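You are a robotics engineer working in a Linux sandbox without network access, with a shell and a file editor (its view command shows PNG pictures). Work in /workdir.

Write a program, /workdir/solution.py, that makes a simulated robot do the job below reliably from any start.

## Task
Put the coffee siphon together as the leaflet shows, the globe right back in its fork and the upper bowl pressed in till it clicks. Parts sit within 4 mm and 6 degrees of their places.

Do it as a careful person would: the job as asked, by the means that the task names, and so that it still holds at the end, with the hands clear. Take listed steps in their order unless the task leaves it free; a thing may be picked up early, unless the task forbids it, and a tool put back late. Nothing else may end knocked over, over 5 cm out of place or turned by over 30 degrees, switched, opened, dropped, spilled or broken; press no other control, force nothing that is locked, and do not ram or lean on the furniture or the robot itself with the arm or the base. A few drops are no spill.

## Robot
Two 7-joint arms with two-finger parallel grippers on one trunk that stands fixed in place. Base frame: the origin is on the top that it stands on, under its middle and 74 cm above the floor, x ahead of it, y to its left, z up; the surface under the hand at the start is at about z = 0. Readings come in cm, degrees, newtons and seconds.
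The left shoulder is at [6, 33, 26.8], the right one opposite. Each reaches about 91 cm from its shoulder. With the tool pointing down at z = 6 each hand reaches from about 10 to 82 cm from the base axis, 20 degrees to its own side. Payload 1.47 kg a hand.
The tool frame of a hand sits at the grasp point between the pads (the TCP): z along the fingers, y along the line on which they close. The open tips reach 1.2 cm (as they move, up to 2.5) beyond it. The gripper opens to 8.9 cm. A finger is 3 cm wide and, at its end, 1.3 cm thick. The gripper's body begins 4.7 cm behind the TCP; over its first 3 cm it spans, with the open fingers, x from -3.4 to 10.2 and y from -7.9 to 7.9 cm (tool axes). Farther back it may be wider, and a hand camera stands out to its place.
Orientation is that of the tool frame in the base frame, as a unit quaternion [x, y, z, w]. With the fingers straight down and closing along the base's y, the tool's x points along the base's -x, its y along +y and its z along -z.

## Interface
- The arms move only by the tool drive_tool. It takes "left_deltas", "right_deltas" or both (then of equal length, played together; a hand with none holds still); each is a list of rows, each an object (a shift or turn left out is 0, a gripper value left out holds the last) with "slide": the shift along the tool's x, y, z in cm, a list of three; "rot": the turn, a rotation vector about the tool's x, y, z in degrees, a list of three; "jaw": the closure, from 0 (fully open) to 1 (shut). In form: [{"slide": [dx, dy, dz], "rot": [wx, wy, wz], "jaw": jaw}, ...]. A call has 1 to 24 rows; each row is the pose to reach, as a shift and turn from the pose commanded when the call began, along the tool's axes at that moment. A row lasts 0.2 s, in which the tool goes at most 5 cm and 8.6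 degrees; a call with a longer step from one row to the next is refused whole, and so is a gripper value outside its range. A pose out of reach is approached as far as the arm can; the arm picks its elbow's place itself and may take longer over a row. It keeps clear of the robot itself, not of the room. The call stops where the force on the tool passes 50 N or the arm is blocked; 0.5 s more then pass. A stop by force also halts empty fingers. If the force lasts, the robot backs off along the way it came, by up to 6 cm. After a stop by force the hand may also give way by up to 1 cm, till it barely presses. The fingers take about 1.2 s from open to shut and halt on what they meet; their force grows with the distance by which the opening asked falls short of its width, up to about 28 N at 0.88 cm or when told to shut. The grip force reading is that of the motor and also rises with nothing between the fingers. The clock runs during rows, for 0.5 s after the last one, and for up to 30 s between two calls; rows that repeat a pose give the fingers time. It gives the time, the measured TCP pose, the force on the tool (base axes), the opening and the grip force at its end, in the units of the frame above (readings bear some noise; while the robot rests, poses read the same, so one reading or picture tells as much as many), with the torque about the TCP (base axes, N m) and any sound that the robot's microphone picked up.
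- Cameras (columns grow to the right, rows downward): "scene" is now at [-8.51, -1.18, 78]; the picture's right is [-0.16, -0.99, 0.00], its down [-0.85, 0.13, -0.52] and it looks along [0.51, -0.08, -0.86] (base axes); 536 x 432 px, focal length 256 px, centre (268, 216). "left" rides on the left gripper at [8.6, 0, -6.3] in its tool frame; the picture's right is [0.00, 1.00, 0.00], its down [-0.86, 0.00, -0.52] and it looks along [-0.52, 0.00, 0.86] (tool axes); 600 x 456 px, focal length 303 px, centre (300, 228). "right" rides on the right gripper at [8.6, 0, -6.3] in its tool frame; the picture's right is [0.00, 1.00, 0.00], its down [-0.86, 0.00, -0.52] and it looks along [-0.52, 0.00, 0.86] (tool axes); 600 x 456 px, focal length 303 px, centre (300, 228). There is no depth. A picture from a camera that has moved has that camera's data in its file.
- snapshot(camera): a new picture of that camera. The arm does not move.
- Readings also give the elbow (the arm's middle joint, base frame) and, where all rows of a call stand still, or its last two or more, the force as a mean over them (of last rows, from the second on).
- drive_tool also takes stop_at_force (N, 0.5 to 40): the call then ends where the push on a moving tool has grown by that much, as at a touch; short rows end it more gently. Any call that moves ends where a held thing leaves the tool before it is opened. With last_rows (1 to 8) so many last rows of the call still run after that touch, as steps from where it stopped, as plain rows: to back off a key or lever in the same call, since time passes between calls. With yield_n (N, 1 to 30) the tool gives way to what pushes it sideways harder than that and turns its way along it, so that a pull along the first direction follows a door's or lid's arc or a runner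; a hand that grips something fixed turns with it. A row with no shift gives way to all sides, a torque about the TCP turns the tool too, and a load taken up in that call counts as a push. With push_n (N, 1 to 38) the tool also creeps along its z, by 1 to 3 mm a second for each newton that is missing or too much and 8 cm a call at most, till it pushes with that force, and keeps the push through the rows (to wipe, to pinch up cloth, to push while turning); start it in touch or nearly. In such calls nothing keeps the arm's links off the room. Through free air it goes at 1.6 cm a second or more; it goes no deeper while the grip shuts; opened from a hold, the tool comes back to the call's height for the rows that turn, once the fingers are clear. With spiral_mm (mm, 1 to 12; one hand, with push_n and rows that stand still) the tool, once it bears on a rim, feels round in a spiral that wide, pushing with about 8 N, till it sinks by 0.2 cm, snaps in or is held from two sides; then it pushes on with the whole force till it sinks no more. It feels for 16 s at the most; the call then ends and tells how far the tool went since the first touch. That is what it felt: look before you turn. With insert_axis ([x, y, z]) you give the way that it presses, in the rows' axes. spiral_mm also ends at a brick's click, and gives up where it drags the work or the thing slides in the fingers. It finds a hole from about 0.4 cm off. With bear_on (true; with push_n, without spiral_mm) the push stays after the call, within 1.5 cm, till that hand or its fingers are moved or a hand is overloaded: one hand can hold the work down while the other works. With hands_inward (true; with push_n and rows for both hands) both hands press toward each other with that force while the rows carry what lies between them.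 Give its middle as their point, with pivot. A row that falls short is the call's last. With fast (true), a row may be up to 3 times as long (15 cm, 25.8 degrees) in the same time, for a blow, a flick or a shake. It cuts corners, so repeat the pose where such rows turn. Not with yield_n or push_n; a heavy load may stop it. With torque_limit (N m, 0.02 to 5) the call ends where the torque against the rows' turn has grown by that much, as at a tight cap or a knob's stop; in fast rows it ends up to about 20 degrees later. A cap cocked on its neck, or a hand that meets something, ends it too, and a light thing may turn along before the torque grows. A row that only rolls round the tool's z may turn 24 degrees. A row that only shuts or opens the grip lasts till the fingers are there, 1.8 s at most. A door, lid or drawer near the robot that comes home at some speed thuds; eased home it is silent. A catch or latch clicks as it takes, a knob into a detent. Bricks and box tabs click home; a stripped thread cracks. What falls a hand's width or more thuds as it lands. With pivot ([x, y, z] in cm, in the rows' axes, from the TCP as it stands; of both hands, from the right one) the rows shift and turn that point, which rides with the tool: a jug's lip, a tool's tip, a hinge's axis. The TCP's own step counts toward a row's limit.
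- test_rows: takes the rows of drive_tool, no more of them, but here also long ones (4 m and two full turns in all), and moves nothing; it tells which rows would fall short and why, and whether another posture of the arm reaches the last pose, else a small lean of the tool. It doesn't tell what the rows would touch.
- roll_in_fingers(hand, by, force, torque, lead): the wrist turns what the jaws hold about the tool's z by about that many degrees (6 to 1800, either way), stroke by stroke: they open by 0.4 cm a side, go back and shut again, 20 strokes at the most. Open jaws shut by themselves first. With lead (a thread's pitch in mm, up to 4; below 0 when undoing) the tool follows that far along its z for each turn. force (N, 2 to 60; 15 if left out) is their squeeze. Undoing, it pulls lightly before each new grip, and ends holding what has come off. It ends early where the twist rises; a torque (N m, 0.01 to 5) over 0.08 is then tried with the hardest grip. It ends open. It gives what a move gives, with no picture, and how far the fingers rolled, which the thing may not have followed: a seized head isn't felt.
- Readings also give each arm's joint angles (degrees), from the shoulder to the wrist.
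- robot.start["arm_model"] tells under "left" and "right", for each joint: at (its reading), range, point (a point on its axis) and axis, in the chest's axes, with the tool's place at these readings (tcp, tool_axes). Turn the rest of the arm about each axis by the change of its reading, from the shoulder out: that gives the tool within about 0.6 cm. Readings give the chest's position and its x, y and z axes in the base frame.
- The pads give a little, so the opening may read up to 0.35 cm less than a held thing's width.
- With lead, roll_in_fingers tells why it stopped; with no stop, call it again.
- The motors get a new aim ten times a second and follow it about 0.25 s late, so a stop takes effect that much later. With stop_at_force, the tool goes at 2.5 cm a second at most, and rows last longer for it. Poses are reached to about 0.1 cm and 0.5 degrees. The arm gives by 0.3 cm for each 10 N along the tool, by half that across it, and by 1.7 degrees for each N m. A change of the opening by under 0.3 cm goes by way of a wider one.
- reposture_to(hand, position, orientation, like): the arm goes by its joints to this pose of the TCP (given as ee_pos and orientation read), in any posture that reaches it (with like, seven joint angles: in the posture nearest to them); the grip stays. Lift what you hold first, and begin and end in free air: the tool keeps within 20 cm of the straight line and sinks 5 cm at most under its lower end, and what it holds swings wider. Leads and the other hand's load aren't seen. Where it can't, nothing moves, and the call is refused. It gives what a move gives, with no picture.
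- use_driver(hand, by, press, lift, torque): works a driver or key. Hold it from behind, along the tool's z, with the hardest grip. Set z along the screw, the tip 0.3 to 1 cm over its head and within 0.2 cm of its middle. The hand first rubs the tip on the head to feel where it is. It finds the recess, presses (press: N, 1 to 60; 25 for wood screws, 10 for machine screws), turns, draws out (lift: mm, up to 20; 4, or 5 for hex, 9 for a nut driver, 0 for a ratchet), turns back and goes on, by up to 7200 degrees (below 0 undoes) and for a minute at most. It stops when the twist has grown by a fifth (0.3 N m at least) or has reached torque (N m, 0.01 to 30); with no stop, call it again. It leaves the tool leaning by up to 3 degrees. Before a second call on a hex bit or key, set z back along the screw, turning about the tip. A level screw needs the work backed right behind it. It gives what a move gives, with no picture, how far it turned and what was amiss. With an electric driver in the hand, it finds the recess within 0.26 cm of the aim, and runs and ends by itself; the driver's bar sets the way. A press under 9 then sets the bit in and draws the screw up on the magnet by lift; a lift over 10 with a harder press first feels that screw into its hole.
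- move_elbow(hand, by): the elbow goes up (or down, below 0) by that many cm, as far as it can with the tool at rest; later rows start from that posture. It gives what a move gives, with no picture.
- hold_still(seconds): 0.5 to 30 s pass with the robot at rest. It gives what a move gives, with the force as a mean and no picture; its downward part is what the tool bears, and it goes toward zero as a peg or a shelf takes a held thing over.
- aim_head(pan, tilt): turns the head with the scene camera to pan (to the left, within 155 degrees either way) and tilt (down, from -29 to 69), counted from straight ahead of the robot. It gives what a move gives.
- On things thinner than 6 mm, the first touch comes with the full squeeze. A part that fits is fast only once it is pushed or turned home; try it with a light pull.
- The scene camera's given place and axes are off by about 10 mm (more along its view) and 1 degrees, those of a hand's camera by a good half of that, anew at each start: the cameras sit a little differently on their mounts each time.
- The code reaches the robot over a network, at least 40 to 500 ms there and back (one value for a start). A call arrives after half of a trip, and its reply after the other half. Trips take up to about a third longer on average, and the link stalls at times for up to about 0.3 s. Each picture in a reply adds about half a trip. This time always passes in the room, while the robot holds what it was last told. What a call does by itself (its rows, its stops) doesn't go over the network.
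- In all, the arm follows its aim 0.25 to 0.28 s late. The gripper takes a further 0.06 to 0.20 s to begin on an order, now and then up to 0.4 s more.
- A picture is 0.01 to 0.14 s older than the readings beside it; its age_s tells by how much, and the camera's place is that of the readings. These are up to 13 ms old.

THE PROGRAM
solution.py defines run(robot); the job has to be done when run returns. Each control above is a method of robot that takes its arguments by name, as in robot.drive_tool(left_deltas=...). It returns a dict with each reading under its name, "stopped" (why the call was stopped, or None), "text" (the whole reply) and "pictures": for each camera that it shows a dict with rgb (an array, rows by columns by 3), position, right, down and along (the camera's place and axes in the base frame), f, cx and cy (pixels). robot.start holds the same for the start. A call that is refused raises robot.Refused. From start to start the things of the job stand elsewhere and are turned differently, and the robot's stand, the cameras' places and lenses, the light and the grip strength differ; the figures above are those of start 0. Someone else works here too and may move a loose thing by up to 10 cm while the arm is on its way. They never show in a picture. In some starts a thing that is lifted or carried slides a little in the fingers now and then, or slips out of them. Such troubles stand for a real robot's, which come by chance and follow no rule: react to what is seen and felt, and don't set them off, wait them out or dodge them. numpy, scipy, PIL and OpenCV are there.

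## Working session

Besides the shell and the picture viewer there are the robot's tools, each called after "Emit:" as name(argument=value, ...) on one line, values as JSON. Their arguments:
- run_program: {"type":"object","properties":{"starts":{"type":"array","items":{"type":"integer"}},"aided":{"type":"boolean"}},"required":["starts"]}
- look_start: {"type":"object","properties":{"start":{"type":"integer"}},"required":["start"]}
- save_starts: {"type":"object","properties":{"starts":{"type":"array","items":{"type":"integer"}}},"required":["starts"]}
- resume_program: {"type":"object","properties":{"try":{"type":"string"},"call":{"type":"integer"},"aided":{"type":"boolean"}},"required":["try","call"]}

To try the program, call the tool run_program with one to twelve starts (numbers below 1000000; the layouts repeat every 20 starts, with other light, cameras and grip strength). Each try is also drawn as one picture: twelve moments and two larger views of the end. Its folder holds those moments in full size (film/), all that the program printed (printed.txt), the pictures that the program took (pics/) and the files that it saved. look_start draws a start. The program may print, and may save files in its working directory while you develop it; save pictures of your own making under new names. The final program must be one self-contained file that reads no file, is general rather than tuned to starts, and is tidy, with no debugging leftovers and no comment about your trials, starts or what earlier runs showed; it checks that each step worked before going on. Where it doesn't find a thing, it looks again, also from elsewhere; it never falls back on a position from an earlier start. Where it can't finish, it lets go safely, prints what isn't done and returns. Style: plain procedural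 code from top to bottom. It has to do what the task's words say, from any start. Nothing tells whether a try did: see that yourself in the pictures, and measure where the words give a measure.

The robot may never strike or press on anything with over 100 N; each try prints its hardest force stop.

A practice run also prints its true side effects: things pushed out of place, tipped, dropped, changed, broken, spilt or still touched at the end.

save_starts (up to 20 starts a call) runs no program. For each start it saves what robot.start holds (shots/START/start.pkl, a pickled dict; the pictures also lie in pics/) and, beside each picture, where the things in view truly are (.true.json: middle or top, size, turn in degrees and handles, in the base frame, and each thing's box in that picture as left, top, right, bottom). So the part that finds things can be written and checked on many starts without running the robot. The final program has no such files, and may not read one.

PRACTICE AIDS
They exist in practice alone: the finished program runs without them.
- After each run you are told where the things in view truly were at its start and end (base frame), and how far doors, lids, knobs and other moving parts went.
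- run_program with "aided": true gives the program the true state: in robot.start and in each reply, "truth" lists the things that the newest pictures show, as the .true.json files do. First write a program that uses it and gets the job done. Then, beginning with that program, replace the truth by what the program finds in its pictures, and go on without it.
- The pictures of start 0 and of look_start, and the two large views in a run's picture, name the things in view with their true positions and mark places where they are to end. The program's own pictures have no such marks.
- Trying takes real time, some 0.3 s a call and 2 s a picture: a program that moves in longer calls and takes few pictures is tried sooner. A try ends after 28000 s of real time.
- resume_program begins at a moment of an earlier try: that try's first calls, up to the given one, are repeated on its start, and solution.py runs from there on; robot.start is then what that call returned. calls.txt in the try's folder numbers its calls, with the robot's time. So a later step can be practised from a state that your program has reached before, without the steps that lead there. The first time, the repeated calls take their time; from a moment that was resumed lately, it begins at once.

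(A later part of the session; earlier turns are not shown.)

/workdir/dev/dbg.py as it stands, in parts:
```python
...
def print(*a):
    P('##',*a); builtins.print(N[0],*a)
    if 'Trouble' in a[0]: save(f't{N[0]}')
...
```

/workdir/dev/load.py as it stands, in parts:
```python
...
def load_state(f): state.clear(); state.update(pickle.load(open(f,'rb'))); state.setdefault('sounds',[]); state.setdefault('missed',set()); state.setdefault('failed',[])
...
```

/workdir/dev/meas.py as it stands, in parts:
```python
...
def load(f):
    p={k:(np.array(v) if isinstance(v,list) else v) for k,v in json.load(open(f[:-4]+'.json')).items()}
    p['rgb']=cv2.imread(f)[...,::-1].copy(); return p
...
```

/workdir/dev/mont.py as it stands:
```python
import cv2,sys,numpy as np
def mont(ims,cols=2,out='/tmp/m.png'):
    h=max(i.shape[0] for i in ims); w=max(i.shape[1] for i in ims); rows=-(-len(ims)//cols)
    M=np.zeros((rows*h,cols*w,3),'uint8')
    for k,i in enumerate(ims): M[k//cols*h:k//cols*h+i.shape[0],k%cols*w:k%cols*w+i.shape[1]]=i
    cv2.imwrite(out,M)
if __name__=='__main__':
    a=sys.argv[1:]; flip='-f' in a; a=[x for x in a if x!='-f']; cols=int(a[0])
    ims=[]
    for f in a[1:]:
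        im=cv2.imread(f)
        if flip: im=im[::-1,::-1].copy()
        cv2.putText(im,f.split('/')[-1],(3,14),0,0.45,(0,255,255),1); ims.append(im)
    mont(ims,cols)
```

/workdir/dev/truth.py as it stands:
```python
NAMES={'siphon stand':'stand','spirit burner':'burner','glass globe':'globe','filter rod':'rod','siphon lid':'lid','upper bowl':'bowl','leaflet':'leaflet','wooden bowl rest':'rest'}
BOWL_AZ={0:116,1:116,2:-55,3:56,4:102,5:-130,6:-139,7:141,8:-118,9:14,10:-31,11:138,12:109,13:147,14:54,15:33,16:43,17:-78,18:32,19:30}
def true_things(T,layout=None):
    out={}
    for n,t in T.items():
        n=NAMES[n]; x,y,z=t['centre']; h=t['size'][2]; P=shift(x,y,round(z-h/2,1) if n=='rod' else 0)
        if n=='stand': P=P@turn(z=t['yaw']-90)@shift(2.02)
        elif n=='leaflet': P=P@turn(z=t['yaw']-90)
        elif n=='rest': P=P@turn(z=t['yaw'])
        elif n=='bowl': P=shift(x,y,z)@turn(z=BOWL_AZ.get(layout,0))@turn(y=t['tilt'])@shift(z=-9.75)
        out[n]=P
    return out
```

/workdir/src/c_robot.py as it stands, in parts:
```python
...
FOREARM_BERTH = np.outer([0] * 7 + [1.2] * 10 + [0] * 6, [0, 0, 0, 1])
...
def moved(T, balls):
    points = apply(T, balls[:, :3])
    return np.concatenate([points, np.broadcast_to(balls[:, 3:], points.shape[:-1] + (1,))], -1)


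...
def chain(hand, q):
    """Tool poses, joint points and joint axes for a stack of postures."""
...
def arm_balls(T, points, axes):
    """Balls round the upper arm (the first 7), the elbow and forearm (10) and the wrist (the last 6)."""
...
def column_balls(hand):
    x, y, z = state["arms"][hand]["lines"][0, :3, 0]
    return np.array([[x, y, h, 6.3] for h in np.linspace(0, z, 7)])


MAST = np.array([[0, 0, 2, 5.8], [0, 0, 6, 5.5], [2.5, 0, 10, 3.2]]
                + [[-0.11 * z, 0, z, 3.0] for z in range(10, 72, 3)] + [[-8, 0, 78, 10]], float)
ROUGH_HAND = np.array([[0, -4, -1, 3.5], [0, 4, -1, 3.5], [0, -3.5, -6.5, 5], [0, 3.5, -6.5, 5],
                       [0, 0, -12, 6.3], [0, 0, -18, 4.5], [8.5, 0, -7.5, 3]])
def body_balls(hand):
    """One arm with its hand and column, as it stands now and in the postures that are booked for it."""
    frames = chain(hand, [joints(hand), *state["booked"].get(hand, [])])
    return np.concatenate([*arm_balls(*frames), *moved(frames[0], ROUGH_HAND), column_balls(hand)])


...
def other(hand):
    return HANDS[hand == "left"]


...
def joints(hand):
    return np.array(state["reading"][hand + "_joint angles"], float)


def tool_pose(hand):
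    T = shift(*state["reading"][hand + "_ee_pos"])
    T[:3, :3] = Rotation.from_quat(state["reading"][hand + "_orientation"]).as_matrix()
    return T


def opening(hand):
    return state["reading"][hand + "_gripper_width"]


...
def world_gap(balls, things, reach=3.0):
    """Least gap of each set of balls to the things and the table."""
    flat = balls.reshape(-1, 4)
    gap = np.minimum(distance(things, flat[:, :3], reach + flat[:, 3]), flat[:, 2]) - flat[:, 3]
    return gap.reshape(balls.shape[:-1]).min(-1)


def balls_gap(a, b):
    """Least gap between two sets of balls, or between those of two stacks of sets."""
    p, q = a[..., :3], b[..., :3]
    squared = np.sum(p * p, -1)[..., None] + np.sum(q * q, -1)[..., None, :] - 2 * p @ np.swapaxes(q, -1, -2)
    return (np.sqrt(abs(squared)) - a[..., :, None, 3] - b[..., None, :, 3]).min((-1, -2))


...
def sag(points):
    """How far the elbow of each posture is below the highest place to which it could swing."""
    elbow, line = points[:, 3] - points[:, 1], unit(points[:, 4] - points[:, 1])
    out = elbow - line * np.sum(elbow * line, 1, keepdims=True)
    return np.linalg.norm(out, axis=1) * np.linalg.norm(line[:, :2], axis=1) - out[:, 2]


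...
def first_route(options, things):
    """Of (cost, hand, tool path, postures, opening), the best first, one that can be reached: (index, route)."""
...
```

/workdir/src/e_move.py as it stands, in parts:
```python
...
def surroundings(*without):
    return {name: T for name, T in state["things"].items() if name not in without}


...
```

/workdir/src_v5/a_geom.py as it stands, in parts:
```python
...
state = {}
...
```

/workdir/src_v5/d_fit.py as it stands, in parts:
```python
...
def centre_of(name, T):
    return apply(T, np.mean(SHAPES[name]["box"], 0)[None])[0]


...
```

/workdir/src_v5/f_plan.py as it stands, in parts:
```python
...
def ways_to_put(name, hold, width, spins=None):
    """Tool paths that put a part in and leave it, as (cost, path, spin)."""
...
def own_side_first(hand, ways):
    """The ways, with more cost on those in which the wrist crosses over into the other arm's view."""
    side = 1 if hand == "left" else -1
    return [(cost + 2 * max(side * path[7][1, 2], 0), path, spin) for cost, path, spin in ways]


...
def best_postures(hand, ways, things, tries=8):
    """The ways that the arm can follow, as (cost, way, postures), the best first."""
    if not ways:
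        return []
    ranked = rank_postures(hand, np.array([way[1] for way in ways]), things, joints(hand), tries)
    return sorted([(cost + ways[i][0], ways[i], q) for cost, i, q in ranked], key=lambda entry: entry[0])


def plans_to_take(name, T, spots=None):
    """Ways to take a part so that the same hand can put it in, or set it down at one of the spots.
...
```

Emit:
run_program(starts=[219,221,222,225,228,229,231,237], aided=true)

```text
start 219: the program ran to its end; ended at 1035 s after 370 calls; force stops 0; side effects: none; picture: runs/038_start219/film.png
truly, at the start (base frame, cm): siphon stand middle [44.2, -15.3, 8.9], turned -50.0 degrees; spirit burner middle [57.0, -1.8, 2.3], turned -104.0 degrees; glass globe middle [55.5, -26.6, 5.6], turned 135.0 degrees; filter rod middle [25.8, 8.9, 12.1], turned 122.0 degrees; siphon lid middle [31.3, 19.7, 1.6], turned 152.0 degrees; upper bowl middle [37.9, 0.0, 2.5], turned 120.0 degrees; wooden bowl rest middle [28.3, 5.1, 5.2], turned 122.0 degrees; leaflet middle [48.9, -60.5, 13.3], turned 123.0 degrees
truly, at the end (base frame, cm): siphon stand middle [44.2, -15.3, 8.9], turned -50.0 degrees; spirit burner middle [42.6, -16.6, 3.7], turned -96.0 degrees; glass globe middle [29.9, -33.1, 5.6], turned 117.0 degrees; filter rod middle [25.8, 8.9, 12.1], turned 122.0 degrees; siphon lid middle [31.3, 19.7, 1.6], turned 152.0 degrees; upper bowl middle [37.9, 0.0, 2.5], turned 120.0 degrees; leaflet middle [48.9, -60.5, 13.3], turned 123.0 degrees
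144 Trouble: there is no way to carry the globe on.
156 Trouble: there is no way to carry the globe on.
219 Trouble: the rod is not where it was.
357 Trouble: there is no way to carry the globe on.
370 Not in place: globe, bowl, rod, lid.

start 221: the program ran to its end; ended at 825 s after 384 calls; force stops 0; side effects: none; picture: runs/038_start221/film.png
truly, at the start (base frame, cm): siphon stand middle [38.5, -21.5, 8.9], turned 65.0 degrees; spirit burner middle [67.1, -32.1, 2.3], turned 18.0 degrees; glass globe middle [55.8, -39.0, 5.6], turned 57.0 degrees; filter rod middle [20.5, 0.2, 12.1], turned 133.0 degrees; siphon lid middle [60.0, -12.9, 1.6], turned -176.0 degrees; upper bowl middle [33.1, -4.4, 2.5], turned -154.0 degrees; leaflet middle [46.2, -59.2, 13.3], turned 133.0 degrees; wooden bowl rest middle [23.6, -3.1, 5.2], turned 133.0 degrees
truly, at the end (base frame, cm): siphon stand middle [38.5, -21.5, 8.9], turned 65.0 degrees; spirit burner middle [40.4, -22.4, 3.7], turned -85.0 degrees; glass globe middle [40.2, -22.3, 12.5], turned 72.0 degrees; filter rod middle [20.5, 0.2, 12.1], turned 133.0 degrees; siphon lid middle [60.0, -12.9, 1.6], turned -176.0 degrees; upper bowl middle [40.2, -22.3, 18.4], turned -176.0 degrees; leaflet middle [46.2, -59.2, 13.3], turned 133.0 degrees
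48 Trouble: the burner is not where it was.
stopped after the bowl

start 222: the program ran to its end; ended at 467 s after 237 calls; force stops 0; side effects: none; picture: runs/038_start222/film.png
truly, at the start (base frame, cm): siphon stand middle [33.3, -14.4, 8.9], turned 122.0 degrees; spirit burner middle [62.9, -15.2, 2.3], turned -23.0 degrees; glass globe middle [58.3, -31.6, 5.6], turned -59.0 degrees; filter rod middle [32.7, 17.6, 12.1], turned 100.0 degrees; siphon lid middle [16.7, 10.0, 1.6], turned 85.0 degrees; upper bowl middle [56.8, -2.8, 2.5], turned 35.0 degrees; leaflet middle [44.4, -52.3, 13.3], turned 137.0 degrees; wooden bowl rest middle [33.5, 13.2, 5.2], turned 100.0 degrees
truly, at the end (base frame, cm): siphon stand middle [33.3, -14.4, 8.9], turned 122.0 degrees; spirit burner middle [35.1, -13.2, 3.7], turned 76.0 degrees; glass globe middle [35.0, -13.2, 12.5], turned -24.0 degrees; filter rod middle [32.7, 17.6, 12.1], turned 100.0 degrees; siphon lid middle [16.7, 10.0, 1.6], turned 85.0 degrees; upper bowl middle [35.0, -13.2, 18.4], turned -133.0 degrees; leaflet middle [44.4, -52.3, 13.3], turned 137.0 degrees
stopped after the bowl

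start 225: the program ran to its end; ended at 570 s after 267 calls; force stops 0; side effects: none; picture: runs/038_start225/film.png
truly, at the start (base frame, cm): siphon stand middle [36.1, -18.5, 8.9], turned 134.0 degrees; spirit burner middle [48.4, -28.6, 2.3], turned -76.0 degrees; glass globe middle [58.2, -20.8, 5.6], turned -48.0 degrees; filter rod middle [18.1, 3.1, 12.1], turned 145.0 degrees; siphon lid middle [43.6, 0.8, 1.6], turned 9.0 degrees; upper bowl middle [28.7, -6.8, 2.5], turned -40.0 degrees; wooden bowl rest middle [21.7, 0.6, 5.2], turned 145.0 degrees; leaflet middle [44.3, -52.6, 13.3], turned 132.0 degrees
truly, at the end (base frame, cm): siphon stand middle [36.1, -18.5, 8.9], turned 134.0 degrees; spirit burner middle [37.4, -17.2, 3.7], turned -73.0 degrees; glass globe middle [37.6, -17.2, 12.5], turned -53.0 degrees; filter rod middle [17.9, 3.3, 12.1], turned 145.0 degrees; siphon lid middle [43.6, 0.8, 1.6], turned 9.0 degrees; upper bowl middle [37.6, -17.2, 18.4], turned -27.0 degrees; leaflet middle [44.3, -52.6, 13.3], turned 132.0 degrees
stopped after the bowl

start 228: the program ran to its end; ended at 643 s after 285 calls; force stops 0; side effects: none; picture: runs/038_start228/film.png
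truly, at the start (base frame, cm): siphon stand middle [34.5, -13.4, 8.9], turned 15.0 degrees; spirit burner middle [60.8, -10.5, 2.3], turned -169.0 degrees; glass globe middle [48.7, -28.3, 5.6], turned 116.0 degrees; filter rod middle [16.9, 15.5, 12.1], turned 162.0 degrees; siphon lid middle [43.8, 10.1, 1.6], turned -56.0 degrees; upper bowl middle [22.0, 6.9, 2.7], turned -28.0 degrees; leaflet middle [38.9, -53.0, 13.3], turned 126.0 degrees; wooden bowl rest middle [21.2, 14.1, 5.2], turned 162.0 degrees
truly, at the end (base frame, cm): siphon stand middle [34.5, -13.4, 8.9], turned 15.0 degrees; spirit burner middle [35.0, -15.3, 3.7], turned 118.0 degrees; glass globe middle [35.1, -15.4, 12.5], turned 127.0 degrees; filter rod middle [16.9, 15.5, 12.1], turned 162.0 degrees; siphon lid middle [43.8, 10.1, 1.6], turned -56.0 degrees; upper bowl middle [35.1, -15.4, 18.4], turned -30.0 degrees; leaflet middle [38.9, -53.0, 13.3], turned 126.0 degrees
51 Trouble: the burner is no longer in the fingers.
stopped after the bowl

start 229: the program ran to its end; ended at 579 s after 255 calls; force stops 0; side effects: none; picture: runs/038_start229/film.png
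truly, at the start (base frame, cm): siphon stand middle [39.2, -18.0, 8.9], turned -138.0 degrees; spirit burner middle [56.7, -7.4, 2.3], turned 84.0 degrees; glass globe middle [62.1, -22.5, 5.6], turned 45.0 degrees; filter rod middle [16.9, 3.3, 12.1], turned 147.0 degrees; siphon lid middle [47.8, 4.1, 1.6], turned -124.0 degrees; upper bowl middle [25.1, 5.4, 2.7], turned 104.0 degrees; leaflet middle [48.2, -58.9, 13.3], turned 121.0 degrees; wooden bowl rest middle [20.6, 0.8, 5.2], turned 147.0 degrees
truly, at the end (base frame, cm): siphon stand middle [39.2, -18.0, 8.9], turned -138.0 degrees; spirit burner middle [37.9, -16.5, 3.7], turned 62.0 degrees; glass globe middle [37.9, -16.5, 12.5], turned 63.0 degrees; filter rod middle [16.5, 2.9, 12.1], turned 149.0 degrees; siphon lid middle [47.8, 4.1, 1.6], turned -124.0 degrees; upper bowl middle [37.9, -16.5, 18.4], turned -108.0 degrees; leaflet middle [48.2, -58.9, 13.3], turned 121.0 degrees
stopped after the bowl

start 231: the program ran to its end; ended at 486 s after 243 calls; force stops 0; side effects: none; picture: runs/038_start231/film.png
truly, at the start (base frame, cm): siphon stand middle [42.1, 8.8, 8.9], turned 26.0 degrees; spirit burner middle [64.4, -16.5, 2.3], turned -27.0 degrees; glass globe middle [48.7, -15.8, 5.6], turned 1.0 degrees; filter rod middle [25.4, 2.0, 12.1], turned 142.0 degrees; siphon lid middle [60.9, -7.1, 1.6], turned -104.0 degrees; upper bowl middle [20.8, -6.9, 2.5], turned -132.0 degrees; wooden bowl rest middle [28.9, -0.8, 5.2], turned 142.0 degrees
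truly, at the end (base frame, cm): siphon stand middle [42.1, 8.8, 8.9], turned 26.0 degrees; spirit burner middle [43.0, 7.1, 3.7], turned -76.0 degrees; glass globe middle [42.9, 7.0, 12.5], turned 24.0 degrees; filter rod middle [25.4, 2.0, 12.1], turned 142.0 degrees; siphon lid middle [60.9, -7.1, 1.6], turned -104.0 degrees; upper bowl middle [42.9, 7.0, 18.4], turned -4.0 degrees; leaflet middle [41.3, -56.1, 13.3], turned 149.0 degrees
stopped after the bowl

start 237: the program ran to its end; ended at 809 s after 349 calls; force stops 0; side effects: sy globe on the floor; picture: runs/038_start237/film.png
truly, at the start (base frame, cm): siphon stand middle [33.0, -18.0, 8.9], turned 169.0 degrees; spirit burner middle [60.4, -25.8, 2.3], turned -74.0 degrees; glass globe middle [47.7, -30.3, 5.6], turned -61.0 degrees; filter rod middle [16.1, 4.3, 12.1], turned 149.0 degrees; siphon lid middle [43.4, 5.0, 1.6], turned -141.0 degrees; upper bowl middle [52.3, 0.5, 2.5], turned 12.0 degrees; leaflet middle [38.4, -56.5, 13.3], turned 134.0 degrees; wooden bowl rest middle [19.9, 2.0, 5.2], turned 149.0 degrees
truly, at the end (base frame, cm): siphon stand middle [33.0, -17.9, 8.9], turned 169.0 degrees; spirit burner middle [33.4, -16.0, 3.7], turned 177.0 degrees; glass globe middle [67.9, 44.7, -70.4], turned -160.0 degrees; filter rod middle [16.1, 4.3, 12.1], turned 149.0 degrees; siphon lid middle [44.2, 5.2, 1.6], turned -142.0 degrees; upper bowl middle [52.3, 0.5, 2.5], turned 12.0 degrees; leaflet middle [38.4, -56.6, 13.3], turned 134.0 degrees
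47 Trouble: the burner is not where it was.
174 Trouble: the globe is no longer in the fingers.
243 Trouble: the globe is no longer in the fingers.
346 Trouble: the globe is no longer in the fingers.
349 Not in place: globe, bowl, rod, lid.
```

```bash
cd /workdir && F='s/stopped in row \([0-9]*\) ([a-z ]*): \(.\{22\}\).*F*\(\[.*\]\)$/STOP\1 \2 \3/'; for s in 237 219; do echo == $s; awk '/INSTALL globe/,0' runs/038_start$s/log.txt | grep -v -E "recognise|confirm|in_place" | sed -e "$F" -e 's/ M\[[^]]*\]//' -e 's/survey.*\(globe\[[^]]*\]@[0-9]*\).*/survey \1/' | cut -c1-175; done
```

```text
== 237
[161 t350 p38] INSTALL globe real 458
[161 t350 p38]  take globe right cost 2.1 tilt -0 w 7.5
[173 t370 p41]     drive_tool right w0.0 g23.0 F[0.8, 0.3, 0.2] z19.71 STOP8 the held thing left th []
[174 t373 p41] ## Trouble: the globe is no longer in the fingers.
[230 t500 p55]   examined globe [ 36.83 -33.     3.58] globe:0.25/298 err[ 0.03  0.   -0.02] tilt 100.6/102 [36.8, -33.0, 3.6]
[230 t500 p55] survey globe[ 36.8 -33.    3.6]@101
[230 t500 p55] INSTALL globe real 649
[230 t500 p55]  take globe right cost 13.5 tilt -110 w 8.9
[242 t551 p58]     drive_tool right w3.4 g10.6 F[1.3, -0.1, 15.7] z9.61 STOP7 the held thing left th []
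[243 t553 p58] ## Trouble: the globe is no longer in the fingers.
[244 t555 p58]     drive_tool right w0.0 g21.8 F[0.4, 0.0, 1.3] z10.2 STOP2 the held thing left th []
[303 t683 p72]   examined globe [ 37.85 -34.42   3.49] globe:0.31/347 err[ 0.05 -0.02 -0.01] tilt 100.5/101 [37.8, -34.4, 3.5]
[303 t683 p72] survey globe[ 37.9 -34.4   3.5]@100
[303 t683 p72] INSTALL globe real 864
[303 t683 p72]  take globe right cost 14.2 tilt -110 w 8.9
[315 t730 p75]   lifted w7.72 g26.9 F[-1.4, -0.4, -0.9] z12.38
[319 t739 p76]   brought 2.0 [ 45.51 -33.     4.73] w7.72 g27.6 F[0.1, 0.7, -0.8] z13.4
[321 t744 p76]     drive_tool right w7.72 g27.0 F[0.4, -0.6, -1.2] z4.64 STOP5 the force on the tool  []
[327 t757 p77]  aside ('globe', 'globe', inf) True
[327 t757 p77]  take globe right cost 13.2 tilt -85 w 7.5
[340 t781 p80]   lifted w4.89 g26.4 F[-0.3, -0.3, -0.9] z11.88
[345 t797 p81]     drive_tool right w1.38 g1.5 F[0.1, -0.3, -2.0] z34.77 STOP12 the held thing left th ['heard: thud']
[346 t799 p81]     hold_still right w0.0 g22.3 F[1.2, -0.3, -0.5] z34.82 None ['heard: thud']
[346 t799 p81] ## Trouble: the globe is no longer in the fingers.
[349 t809 p81] ## Not in place: globe, bowl, rod, lid.
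[349 t809 p81] real 1019
== 219
[127 t308 p29] INSTALL globe real 474
[127 t308 p29]  take globe left cost 7.5 tilt 20 w 7.5
[140 t342 p32]   lifted w5.03 g20.8 F[-0.1, -0.6, -1.5] z19.69
[144 t355 p32] ## Trouble: there is no way to carry the globe on.
[156 t376 p36] survey globe[ 30.2 -24.2  35.6]@1
[156 t376 p36] ## Trouble: there is no way to carry the globe on.
[189 t465 p46]   examined rod False rod:0.18/145  [25.8, 8.9, 12.1]
[214 t580 p53]   examined rod [25.64 10.51 11.75] rod:0.52/69 err[-0.16  1.61 -0.35] tilt 0.5/0 [25.8, 8.9, 12.1]
[214 t580 p53] survey globe[ 30.2 -24.2  35.6]@1
[216 t587 p54]   seems_gone rod ['scene'] rod:0.23/16 err[-0.16  1.61 -0.35] tilt 0.5/0
[219 t587 p57]   seems_gone rod ['scene', 'left', 'right'] rod:0.40/7 err[-0.16  1.61 -0.35] tilt 0.5/0
[219 t587 p57] ## Trouble: the rod is not where it was.
[240 t652 p64]   examined rod False rod:0.23/234  [25.8, 8.9, 12.1]
[251 t691 p68]   examined rod [25.76  8.67 12.05] rod:0.59/63 err[-0.04 -0.23 -0.05] tilt 0.0/0 [25.8, 8.9, 12.1]
[251 t691 p68] survey globe[ 30.2 -24.2  35.6]@1
[254 t720 p69]   brought 0.0 [ 30.   -33.    -0.02] w4.99 g20.5 F[-1.4, -0.6, -0.2] z21.13
[256 t727 p69]     drive_tool left w4.99 g20.4 F[0.0, 0.2, 0.4] z11.97 STOP6 the force on the tool  []
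[318 t896 p84]   examined globe [ 30.08 -32.76   5.53] globe:0.35/311 err[-0.02 -0.06 -0.07] tilt 0.5/0 [30.1, -32.7, 5.6]
[318 t896 p84] survey globe[ 30.1 -32.8   5.5]@1
[318 t896 p84] INSTALL globe real 1389
[318 t896 p84]  take globe right cost 7.2 tilt 20 w 7.5
[331 t934 p87]   lifted w4.97 g20.3 F[0.2, -0.1, 0.0] z20.47
[334 t938 p88]   brought 0.0 15 w4.97 g20.9 F[-1.2, 0.0, -1.0] z23.3
[350 t966 p93]   measure True 3 globe:0.61/291 stand:0.65/951 slid [-0.03  0.13  0.07  0.13] host [ 0.1   0.02 -0.09] err[ 0.02  0.04 -0.  ] tilt 0.4/0
[357 t996 p94] ## Trouble: there is no way to carry the globe on.
[360 t1005 p95]   brought 0.0 [ 30.   -33.    -0.02] w4.97 g20.4 F[-0.1, 0.2, -1.3] z21.18
[362 t1011 p95]     drive_tool left w4.97 g20.3 F[0.5, 0.2, 0.7] z12.2 STOP6 the force on the tool  []
[370 t1034 p96] ## Not in place: globe, bowl, rod, lid.
[370 t1034 p96] real 1591
```

```bash
cd /workdir && for s in 221 222 225 228 229 231; do echo == $s; grep -E "INJECT|insert|PUSH|in_place (bowl|globe)" runs/038_start$s/log.txt | awk '/INJECT globe/,0' | sed -e 's/ w[0-9.]* g[0-9.]*//; s/ M\[[^]]*\]//; s/^\[[^]]*\]//' | cut -c1-120; awk '/INJECT bowl/,/insert/' runs/038_start$s/log.txt | grep drive_tool | sed -e 's/.*F\(\[[^]]*\]\).* z\([0-9.]*\).*/\1\2/' | tr '\n' ' ' | tr -d ',' | cut -c1-500; echo; done
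```

```text
== 221
   INJECT globe [0.   0.   0.25] in stand [-0.    0.    0.25]
   insert True F[2.4, -0.8, -0.4] z19.87 off [ 0.01 -0.02  0.27  0.09  0.09]
   in_place globe True 2 globe:0.64/246 [-0.01 -0.01 -0.06] 0.9 err[ 0.08  0.06 -0.01] tilt 0.9/0
   INJECT bowl [-0.15 -0.2   0.  ] in stand [-0.05 -0.24  0.  ]
   insert False F[-0.1, -0.8, -0.2] z28.18 off [-0.01  0.09  1.81  0.25 -0.21]
   INJECT bowl [-0.24  0.08  0.  ] in stand [-0.25 -0.02 -0.  ]
   insert True F[-0.8, -2.4, 1.1] z26.44 off [ 0.1  -0.03  0.07 -0.31 -0.23]
   in_place bowl True 2 bowl:0.62/219 [-0.07  0.14 -0.05] 0.3 err[ 0.08  0.01 -0.14] tilt 0.3/0
  PUSH 63 creep 0.36
[-0.5 0.8 -0.4]28.17 [-0.2 -1.7 -1.5]26.46 [0.1 -0.8 1.4]26.45 [-1.0 -1.8 3.0]26.43 [-1.7 -2.3 6.3]26.43 [-0.8 -2.4 1.1]26.44 

== 222
   INJECT globe [0.   0.   0.25] in stand [-0.    0.    0.25]
   insert True F[0.4, 0.3, 1.0] z19.13 off [ 0.08 -0.01  0.26 -0.24 -0.16]
   in_place globe True 2 globe:0.66/235 [ 0.   -0.05 -0.01] 0.4 err[ 0.15 -0.07  0.03] tilt 0.4/0
   INJECT bowl [ 0.05 -0.25  0.  ] in stand [-0.09 -0.23  0.  ]
   insert True F[0.6, -0.2, -2.1] z24.16 off [-0.15  0.16  0.02  0.06  0.01]
   in_place bowl True 2 bowl:0.62/210 [ 0.05 -0.04 -0.03] 0.5 err[ 0.13 -0.15 -0.11] tilt 0.5/0
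[-0.8 -0.6 -1.4]25.42 [2.4 -2.1 2.0]25.43 [1.1 -4.9 2.8]25.32 [2.0 -1.7 -0.4]25.06 [0.3 -0.5 -0.3]25.07 [1.2 -2.8 0.4]24.9 [2.6 -1.5 0.2]24.84 [1.3 -2.8 0.0]24.69 [2.8 -1.6 -0.9]24.57 [-0.4 -3.0 -0.6]24.46 [1.0 -1.8 0.0]24.34 [-0.1 -1.4 1.0]24.26 [-0.6 -3.2 4.9]24.14 [1.4 -0.8 6.0]24.14 [0.6 -0.2 -2.1]24.16 

== 225
   INJECT globe [0.   0.   0.25] in stand [-0.    0.    0.25]
   insert True F[3.8, 3.9, -1.4] z19.32 off [ 0.02  0.07  0.34  0.15 -0.05]
   in_place globe True 2 globe:0.62/243 [ 0.01 -0.06 -0.08] 0.8 err[-0.07 -0.14  0.01] tilt 0.8/0
   insert False F[-0.5, 0.3, -0.8] z27.27 off [ 0.29 -0.18  2.4  -0.35 -0.45]
   INJECT bowl [-0.25  0.04  0.  ] in stand [-0.15  0.2  -0.  ]
   insert True F[0.3, 0.8, 2.4] z24.8 off [ 0.01 -0.21  0.08 -0.18 -0.15]
   in_place bowl True 2 bowl:0.50/211 [0.04 0.04 0.  ] 0.6 err[-0.03  0.09 -0.09] tilt 0.6/0
[0.5 -0.8 -0.6]25.94 [-1.7 2.4 1.7]25.99 [-3.0 3.5 2.8]25.98 [-1.1 1.0 -1.7]25.51 [-1.5 1.4 -0.7]25.58 [-0.5 -0.2 -0.4]25.47 [-0.1 -0.2 -0.7]25.3 [0.3 0.3 -1.2]25.16 [-0.7 3.0 -0.7]25.02 [-0.3 0.9 -0.2]24.94 [0.1 1.3 2.2]24.91 [-0.1 0.4 3.6]24.8 [-2.7 1.7 4.5]24.8 [-1.8 1.5 7.2]24.8 [0.3 0.8 2.4]24.8 

== 228
   INJECT globe [0.   0.   0.25] in stand [0.   0.   0.25]
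   insert True F[-1.3, -2.9, 0.0] z19.01 off [ 0.02  0.    0.21 -0.1  -0.05]
   in_place globe True 2 globe:0.71/237 [ 0.03  0.04 -0.02] 0.4 err[-0.06  0.02  0.06] tilt 0.4/0
   INJECT bowl [-0.14  0.21  0.  ] in stand [-0.24 -0.08  0.  ]
   insert True F[-0.4, -1.9, -2.0] z23.78 off [ 0.06  0.18 -0.05  0.34 -0.18]
   in_place bowl True 2 bowl:0.61/192 [ 0.04  0.13 -0.01] 1.2 err[ 0.05  0.11 -0.05] tilt 1.2/0
[-0.1 -0.6 -1.8]23.76 [-0.7 -0.4 -1.6]23.79 [-2.1 0.9 3.1]23.76 [-2.5 0.8 4.8]23.75 [-1.8 0.4 6.7]23.75 [-0.4 -1.9 -2.0]23.78 

== 229
   INJECT globe [0.   0.   0.25] in stand [-0.    0.    0.25]
   insert True F[-0.6, 0.2, 0.5] z19.16 off [0.03 0.   0.31 0.04 0.11]
   in_place globe True 2 globe:0.66/252 [0.01 0.11 0.04] 0.8 err[0.06 0.12 0.13] tilt 0.8/0
   INJECT bowl [-0.24  0.07  0.  ] in stand [0.21 0.13 0.  ]
   insert True F[-3.2, 0.8, 1.2] z24.38 off [ 0.31 -0.01 -0.09 -0.03 -0.36]
   in_place bowl True 2 bowl:0.59/198 [ 0.04  0.17 -0.03] 0.6 err[0.22 0.12 0.01] tilt 0.6/0
[-0.5 2.0 -0.4]25.74 [-3.5 1.3 1.7]25.71 [-3.1 2.0 2.9]25.7 [-2.8 1.5 -0.8]25.5 [-3.0 1.6 0.5]25.35 [-2.8 1.1 0.8]25.23 [-2.9 1.6 -0.8]25.07 [-2.3 1.3 -0.3]24.96 [-2.9 1.7 -0.6]24.95 [-0.9 1.4 0.2]24.76 [-1.3 2.2 -0.5]24.65 [-2.4 2.5 0.8]24.53 [-1.6 2.0 2.0]24.48 [-3.6 2.2 4.6]24.39 [-2.1 2.3 8.2]24.38 [-3.2 0.8 1.2]24.38 

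== 231
   INJECT globe [0.   0.   0.25] in stand [-0.   -0.    0.25]
   insert True F[0.0, 0.0, 0.7] z19.1 off [ 0.03 -0.02  0.25 -0.06 -0.08]
   in_place globe True 2 globe:0.66/246 [ 0.06  0.04 -0.05] 0.9 err[ 0.18 -0.07  0.01] tilt 0.9/0
   INJECT bowl [0.21 0.14 0.  ] in stand [-0.04  0.25  0.  ]
   insert True F[3.0, -0.8, 0.6] z23.83 off [ 0.1  -0.14  0.01 -0.16  0.2 ]
   in_place bowl True 2 bowl:0.62/198 [-0.02 -0.18 -0.09] 0.6 err[-0.02 -0.28 -0.09] tilt 0.6/0
[1.3 -0.3 -1.0]24.48 [1.9 2.0 0.3]24.42 [2.6 0.7 -0.1]24.3 [1.5 -0.3 -0.2]24.19 [1.3 0.1 -0.4]24.05 [-0.1 -0.1 2.4]23.9 [2.9 0.0 4.0]23.83 [2.2 -0.5 4.6]23.83 [0.8 -0.4 7.0]23.82 [3.0 -0.8 0.6]23.83 
```

```bash
cd /workdir && export OMP_NUM_THREADS=1 OPENBLAS_NUM_THREADS=1 && grep -E "take|aside|brought" runs/038_start219/log.txt | head -8 | cut -c1-120; cat > dev/q5.py <<'E'
exec(open('/workdir/dev/load.py').read())
def terms(hand,q,things):
    frames = chain(hand, q)
    arm, rough = arm_balls(*frames), moved(frames[0], ROUGH_HAND)
    end, fellow = np.concatenate([arm[:, -6:], rough], 1), body_balls(other(hand))
    return dict(zip('world mast rmast fellow upper col self rself rfore'.split(),np.min([world_gap(arm + FOREARM_BERTH, things), balls_gap(arm, MAST), balls_gap(rough, MAST) + 1,
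                   balls_gap(np.concatenate([arm, rough], 1), fellow) - 1, balls_gap(end, fellow[:7]) - 2.5,
                   balls_gap(end, column_balls(hand)), balls_gap(end, arm[:, :7]) + 1,
                   balls_gap(rough, arm[:, :7]) - 3, balls_gap(rough, arm[:, 7:13]) + 2], 1).round(1).tolist()))
for f in ('t144','t156','t357'):
    load_state(f'runs/038_start219/state_{f}.pkl'); state['booked']={}
    hand,name,hold=state['held']; th=surroundings(name)
    ways=own_side_first(hand,ways_to_put(name,hold,opening(hand)))
    r=best_postures(hand,ways,th)
    print(f,hand,joints(hand),joints(other(hand)),tool_pose(other(hand))[:3,3],'ways',len(ways),'ranked',len(r),list(th))
    print('   now',terms(hand,joints(hand)[None],th),'sag',sag(chain(hand,joints(hand))[1]))
    for c,w,q in r[:3]: print('  ',round(c,1),w[2],q[0].round(),terms(hand,q[:1],th))
    for s in range(3):
        state['plans']+=1; t=time.time(); k,route=first_route([(cost, hand, way[1], q, None) for cost, way, q in r], th); print('   route',k,route and len(route),round(time.time()-t,1))
load_state('runs/038_start219/state_127.pkl'); state['booked']={}
for p in plans_to_take('globe',state['things']['globe'])[:6]: print(round(p[0],1),p[1],round(np.degrees(np.arctan2(-p[2]['pose'][0,2],-p[2]['pose'][2,2]))),terms(p[1],p[4],surroundings()))
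print(centre_of('globe',state['things']['globe']))
E
python3 dev/q5.py
```

```text
[38 t81 p9]  aside ('burner', 'burner', inf) False
[38 t81 p9]  aside ('bowl', 'burner', inf) False
[38 t81 p9]  take globe right cost 7.4 tilt -0 w 7.5
[57 t157 p13]   brought 0.2 [ 30.   -33.    -0.02] w4.91 g20.6 F[0.2, -1.0, -0.1] M[0.01, -0.04, 0.0] z21.24
[67 t189 p14]  aside ('globe', 'burner', inf) True
[67 t189 p14]  take burner right cost 5.3 tilt -66 w 7.5
[83 t223 p18]   brought 0.4 270.0 w4.9 g20.4 F[0.1, -1.0, -0.5] M[-0.01, 0.0, -0.03] z9.84
[127 t308 p29]  take globe left cost 7.5 tilt 20 w 7.5
t144 left [ 52.6  44.8  23.5  23.1   2.3 109.2 107.7] [ -49.9    4.4  -37.2   86.2   38.8  128.8 -134.7] [ 23.47 -63.92  44.17] ways 3 ranked 0 ['stand', 'rest', 'leaflet', 'burner', 'lid', 'bowl', 'rod']
   now {'world': 18.6, 'mast': 13.9, 'rmast': 32.9, 'fellow': 10.8, 'upper': 9.3, 'col': 50.0, 'self': 28.5, 'rself': 25.3, 'rfore': 17.1} sag [0.]
   route None None 0.0
   route None None 0.0
   route None None 0.0
t156 left [ 52.9  45.2  23.7  22.3   2.  109.4 107.9] [-34.2 -29.   -3.6 106.4 -12.8  97.5  80.9] [ 27.47 -57.27  46.48] ways 3 ranked 0 ['stand', 'rest', 'leaflet', 'burner', 'lid', 'bowl', 'rod']
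   now {'world': 18.4, 'mast': 13.8, 'rmast': 32.9, 'fellow': 14.2, 'upper': 12.7, 'col': 50.1, 'self': 28.5, 'rself': 25.2, 'rfore': 17.0} sag [0.27]
   route None None 0.0
   route None None 0.0
   route None None 0.0
t357 left [ 64.2  39.2 -20.2  32.1  32.5 102.6 -66.2] [-70.4 -31.4  18.  106.3   0.2  96.   66.5] [ 27.23 -57.34  46.78] ways 0 ranked 0 ['stand', 'rest', 'leaflet', 'burner', 'lid', 'bowl', 'rod']
   now {'world': 22.5, 'mast': 13.0, 'rmast': 35.1, 'fellow': 11.1, 'upper': 10.9, 'col': 52.0, 'self': 28.9, 'rself': 28.1, 'rfore': 18.2} sag [0.08]
   route None None 0.0
   route None None 0.0
   route None None 0.0
7.5 left 20 {'world': 10.2, 'mast': 16.8, 'rmast': 33.3, 'fellow': 7.7, 'upper': 6.2, 'col': 49.2, 'self': 30.0, 'rself': 35.3, 'rfore': 21.0}
7.5 left 20 {'world': 9.6, 'mast': 13.2, 'rmast': 32.3, 'fellow': 5.5, 'upper': 4.0, 'col': 44.7, 'self': 30.3, 'rself': 36.8, 'rfore': 21.6}
7.5 left 20 {'world': 10.5, 'mast': 7.7, 'rmast': 32.7, 'fellow': 6.6, 'upper': 5.1, 'col': 46.2, 'self': 29.9, 'rself': 36.1, 'rfore': 21.3}
8.1 right 0 {'world': 6.1, 'mast': 15.0, 'rmast': 34.2, 'fellow': 37.7, 'upper': 49.6, 'col': 9.2, 'self': 6.6, 'rself': 2.6, 'rfore': 10.8}
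8.2 left -20 {'world': 9.7, 'mast': 13.2, 'rmast': 32.3, 'fellow': 5.5, 'upper': 4.0, 'col': 44.7, 'self': 30.3, 'rself': 36.8, 'rfore': 21.6}
8.2 left -20 {'world': 9.7, 'mast': 12.9, 'rmast': 32.3, 'fellow': 5.5, 'upper': 4.0, 'col': 44.7, 'self': 30.3, 'rself': 36.8, 'rfore': 21.6}
[ 29.95 -33.01   5.59]
```

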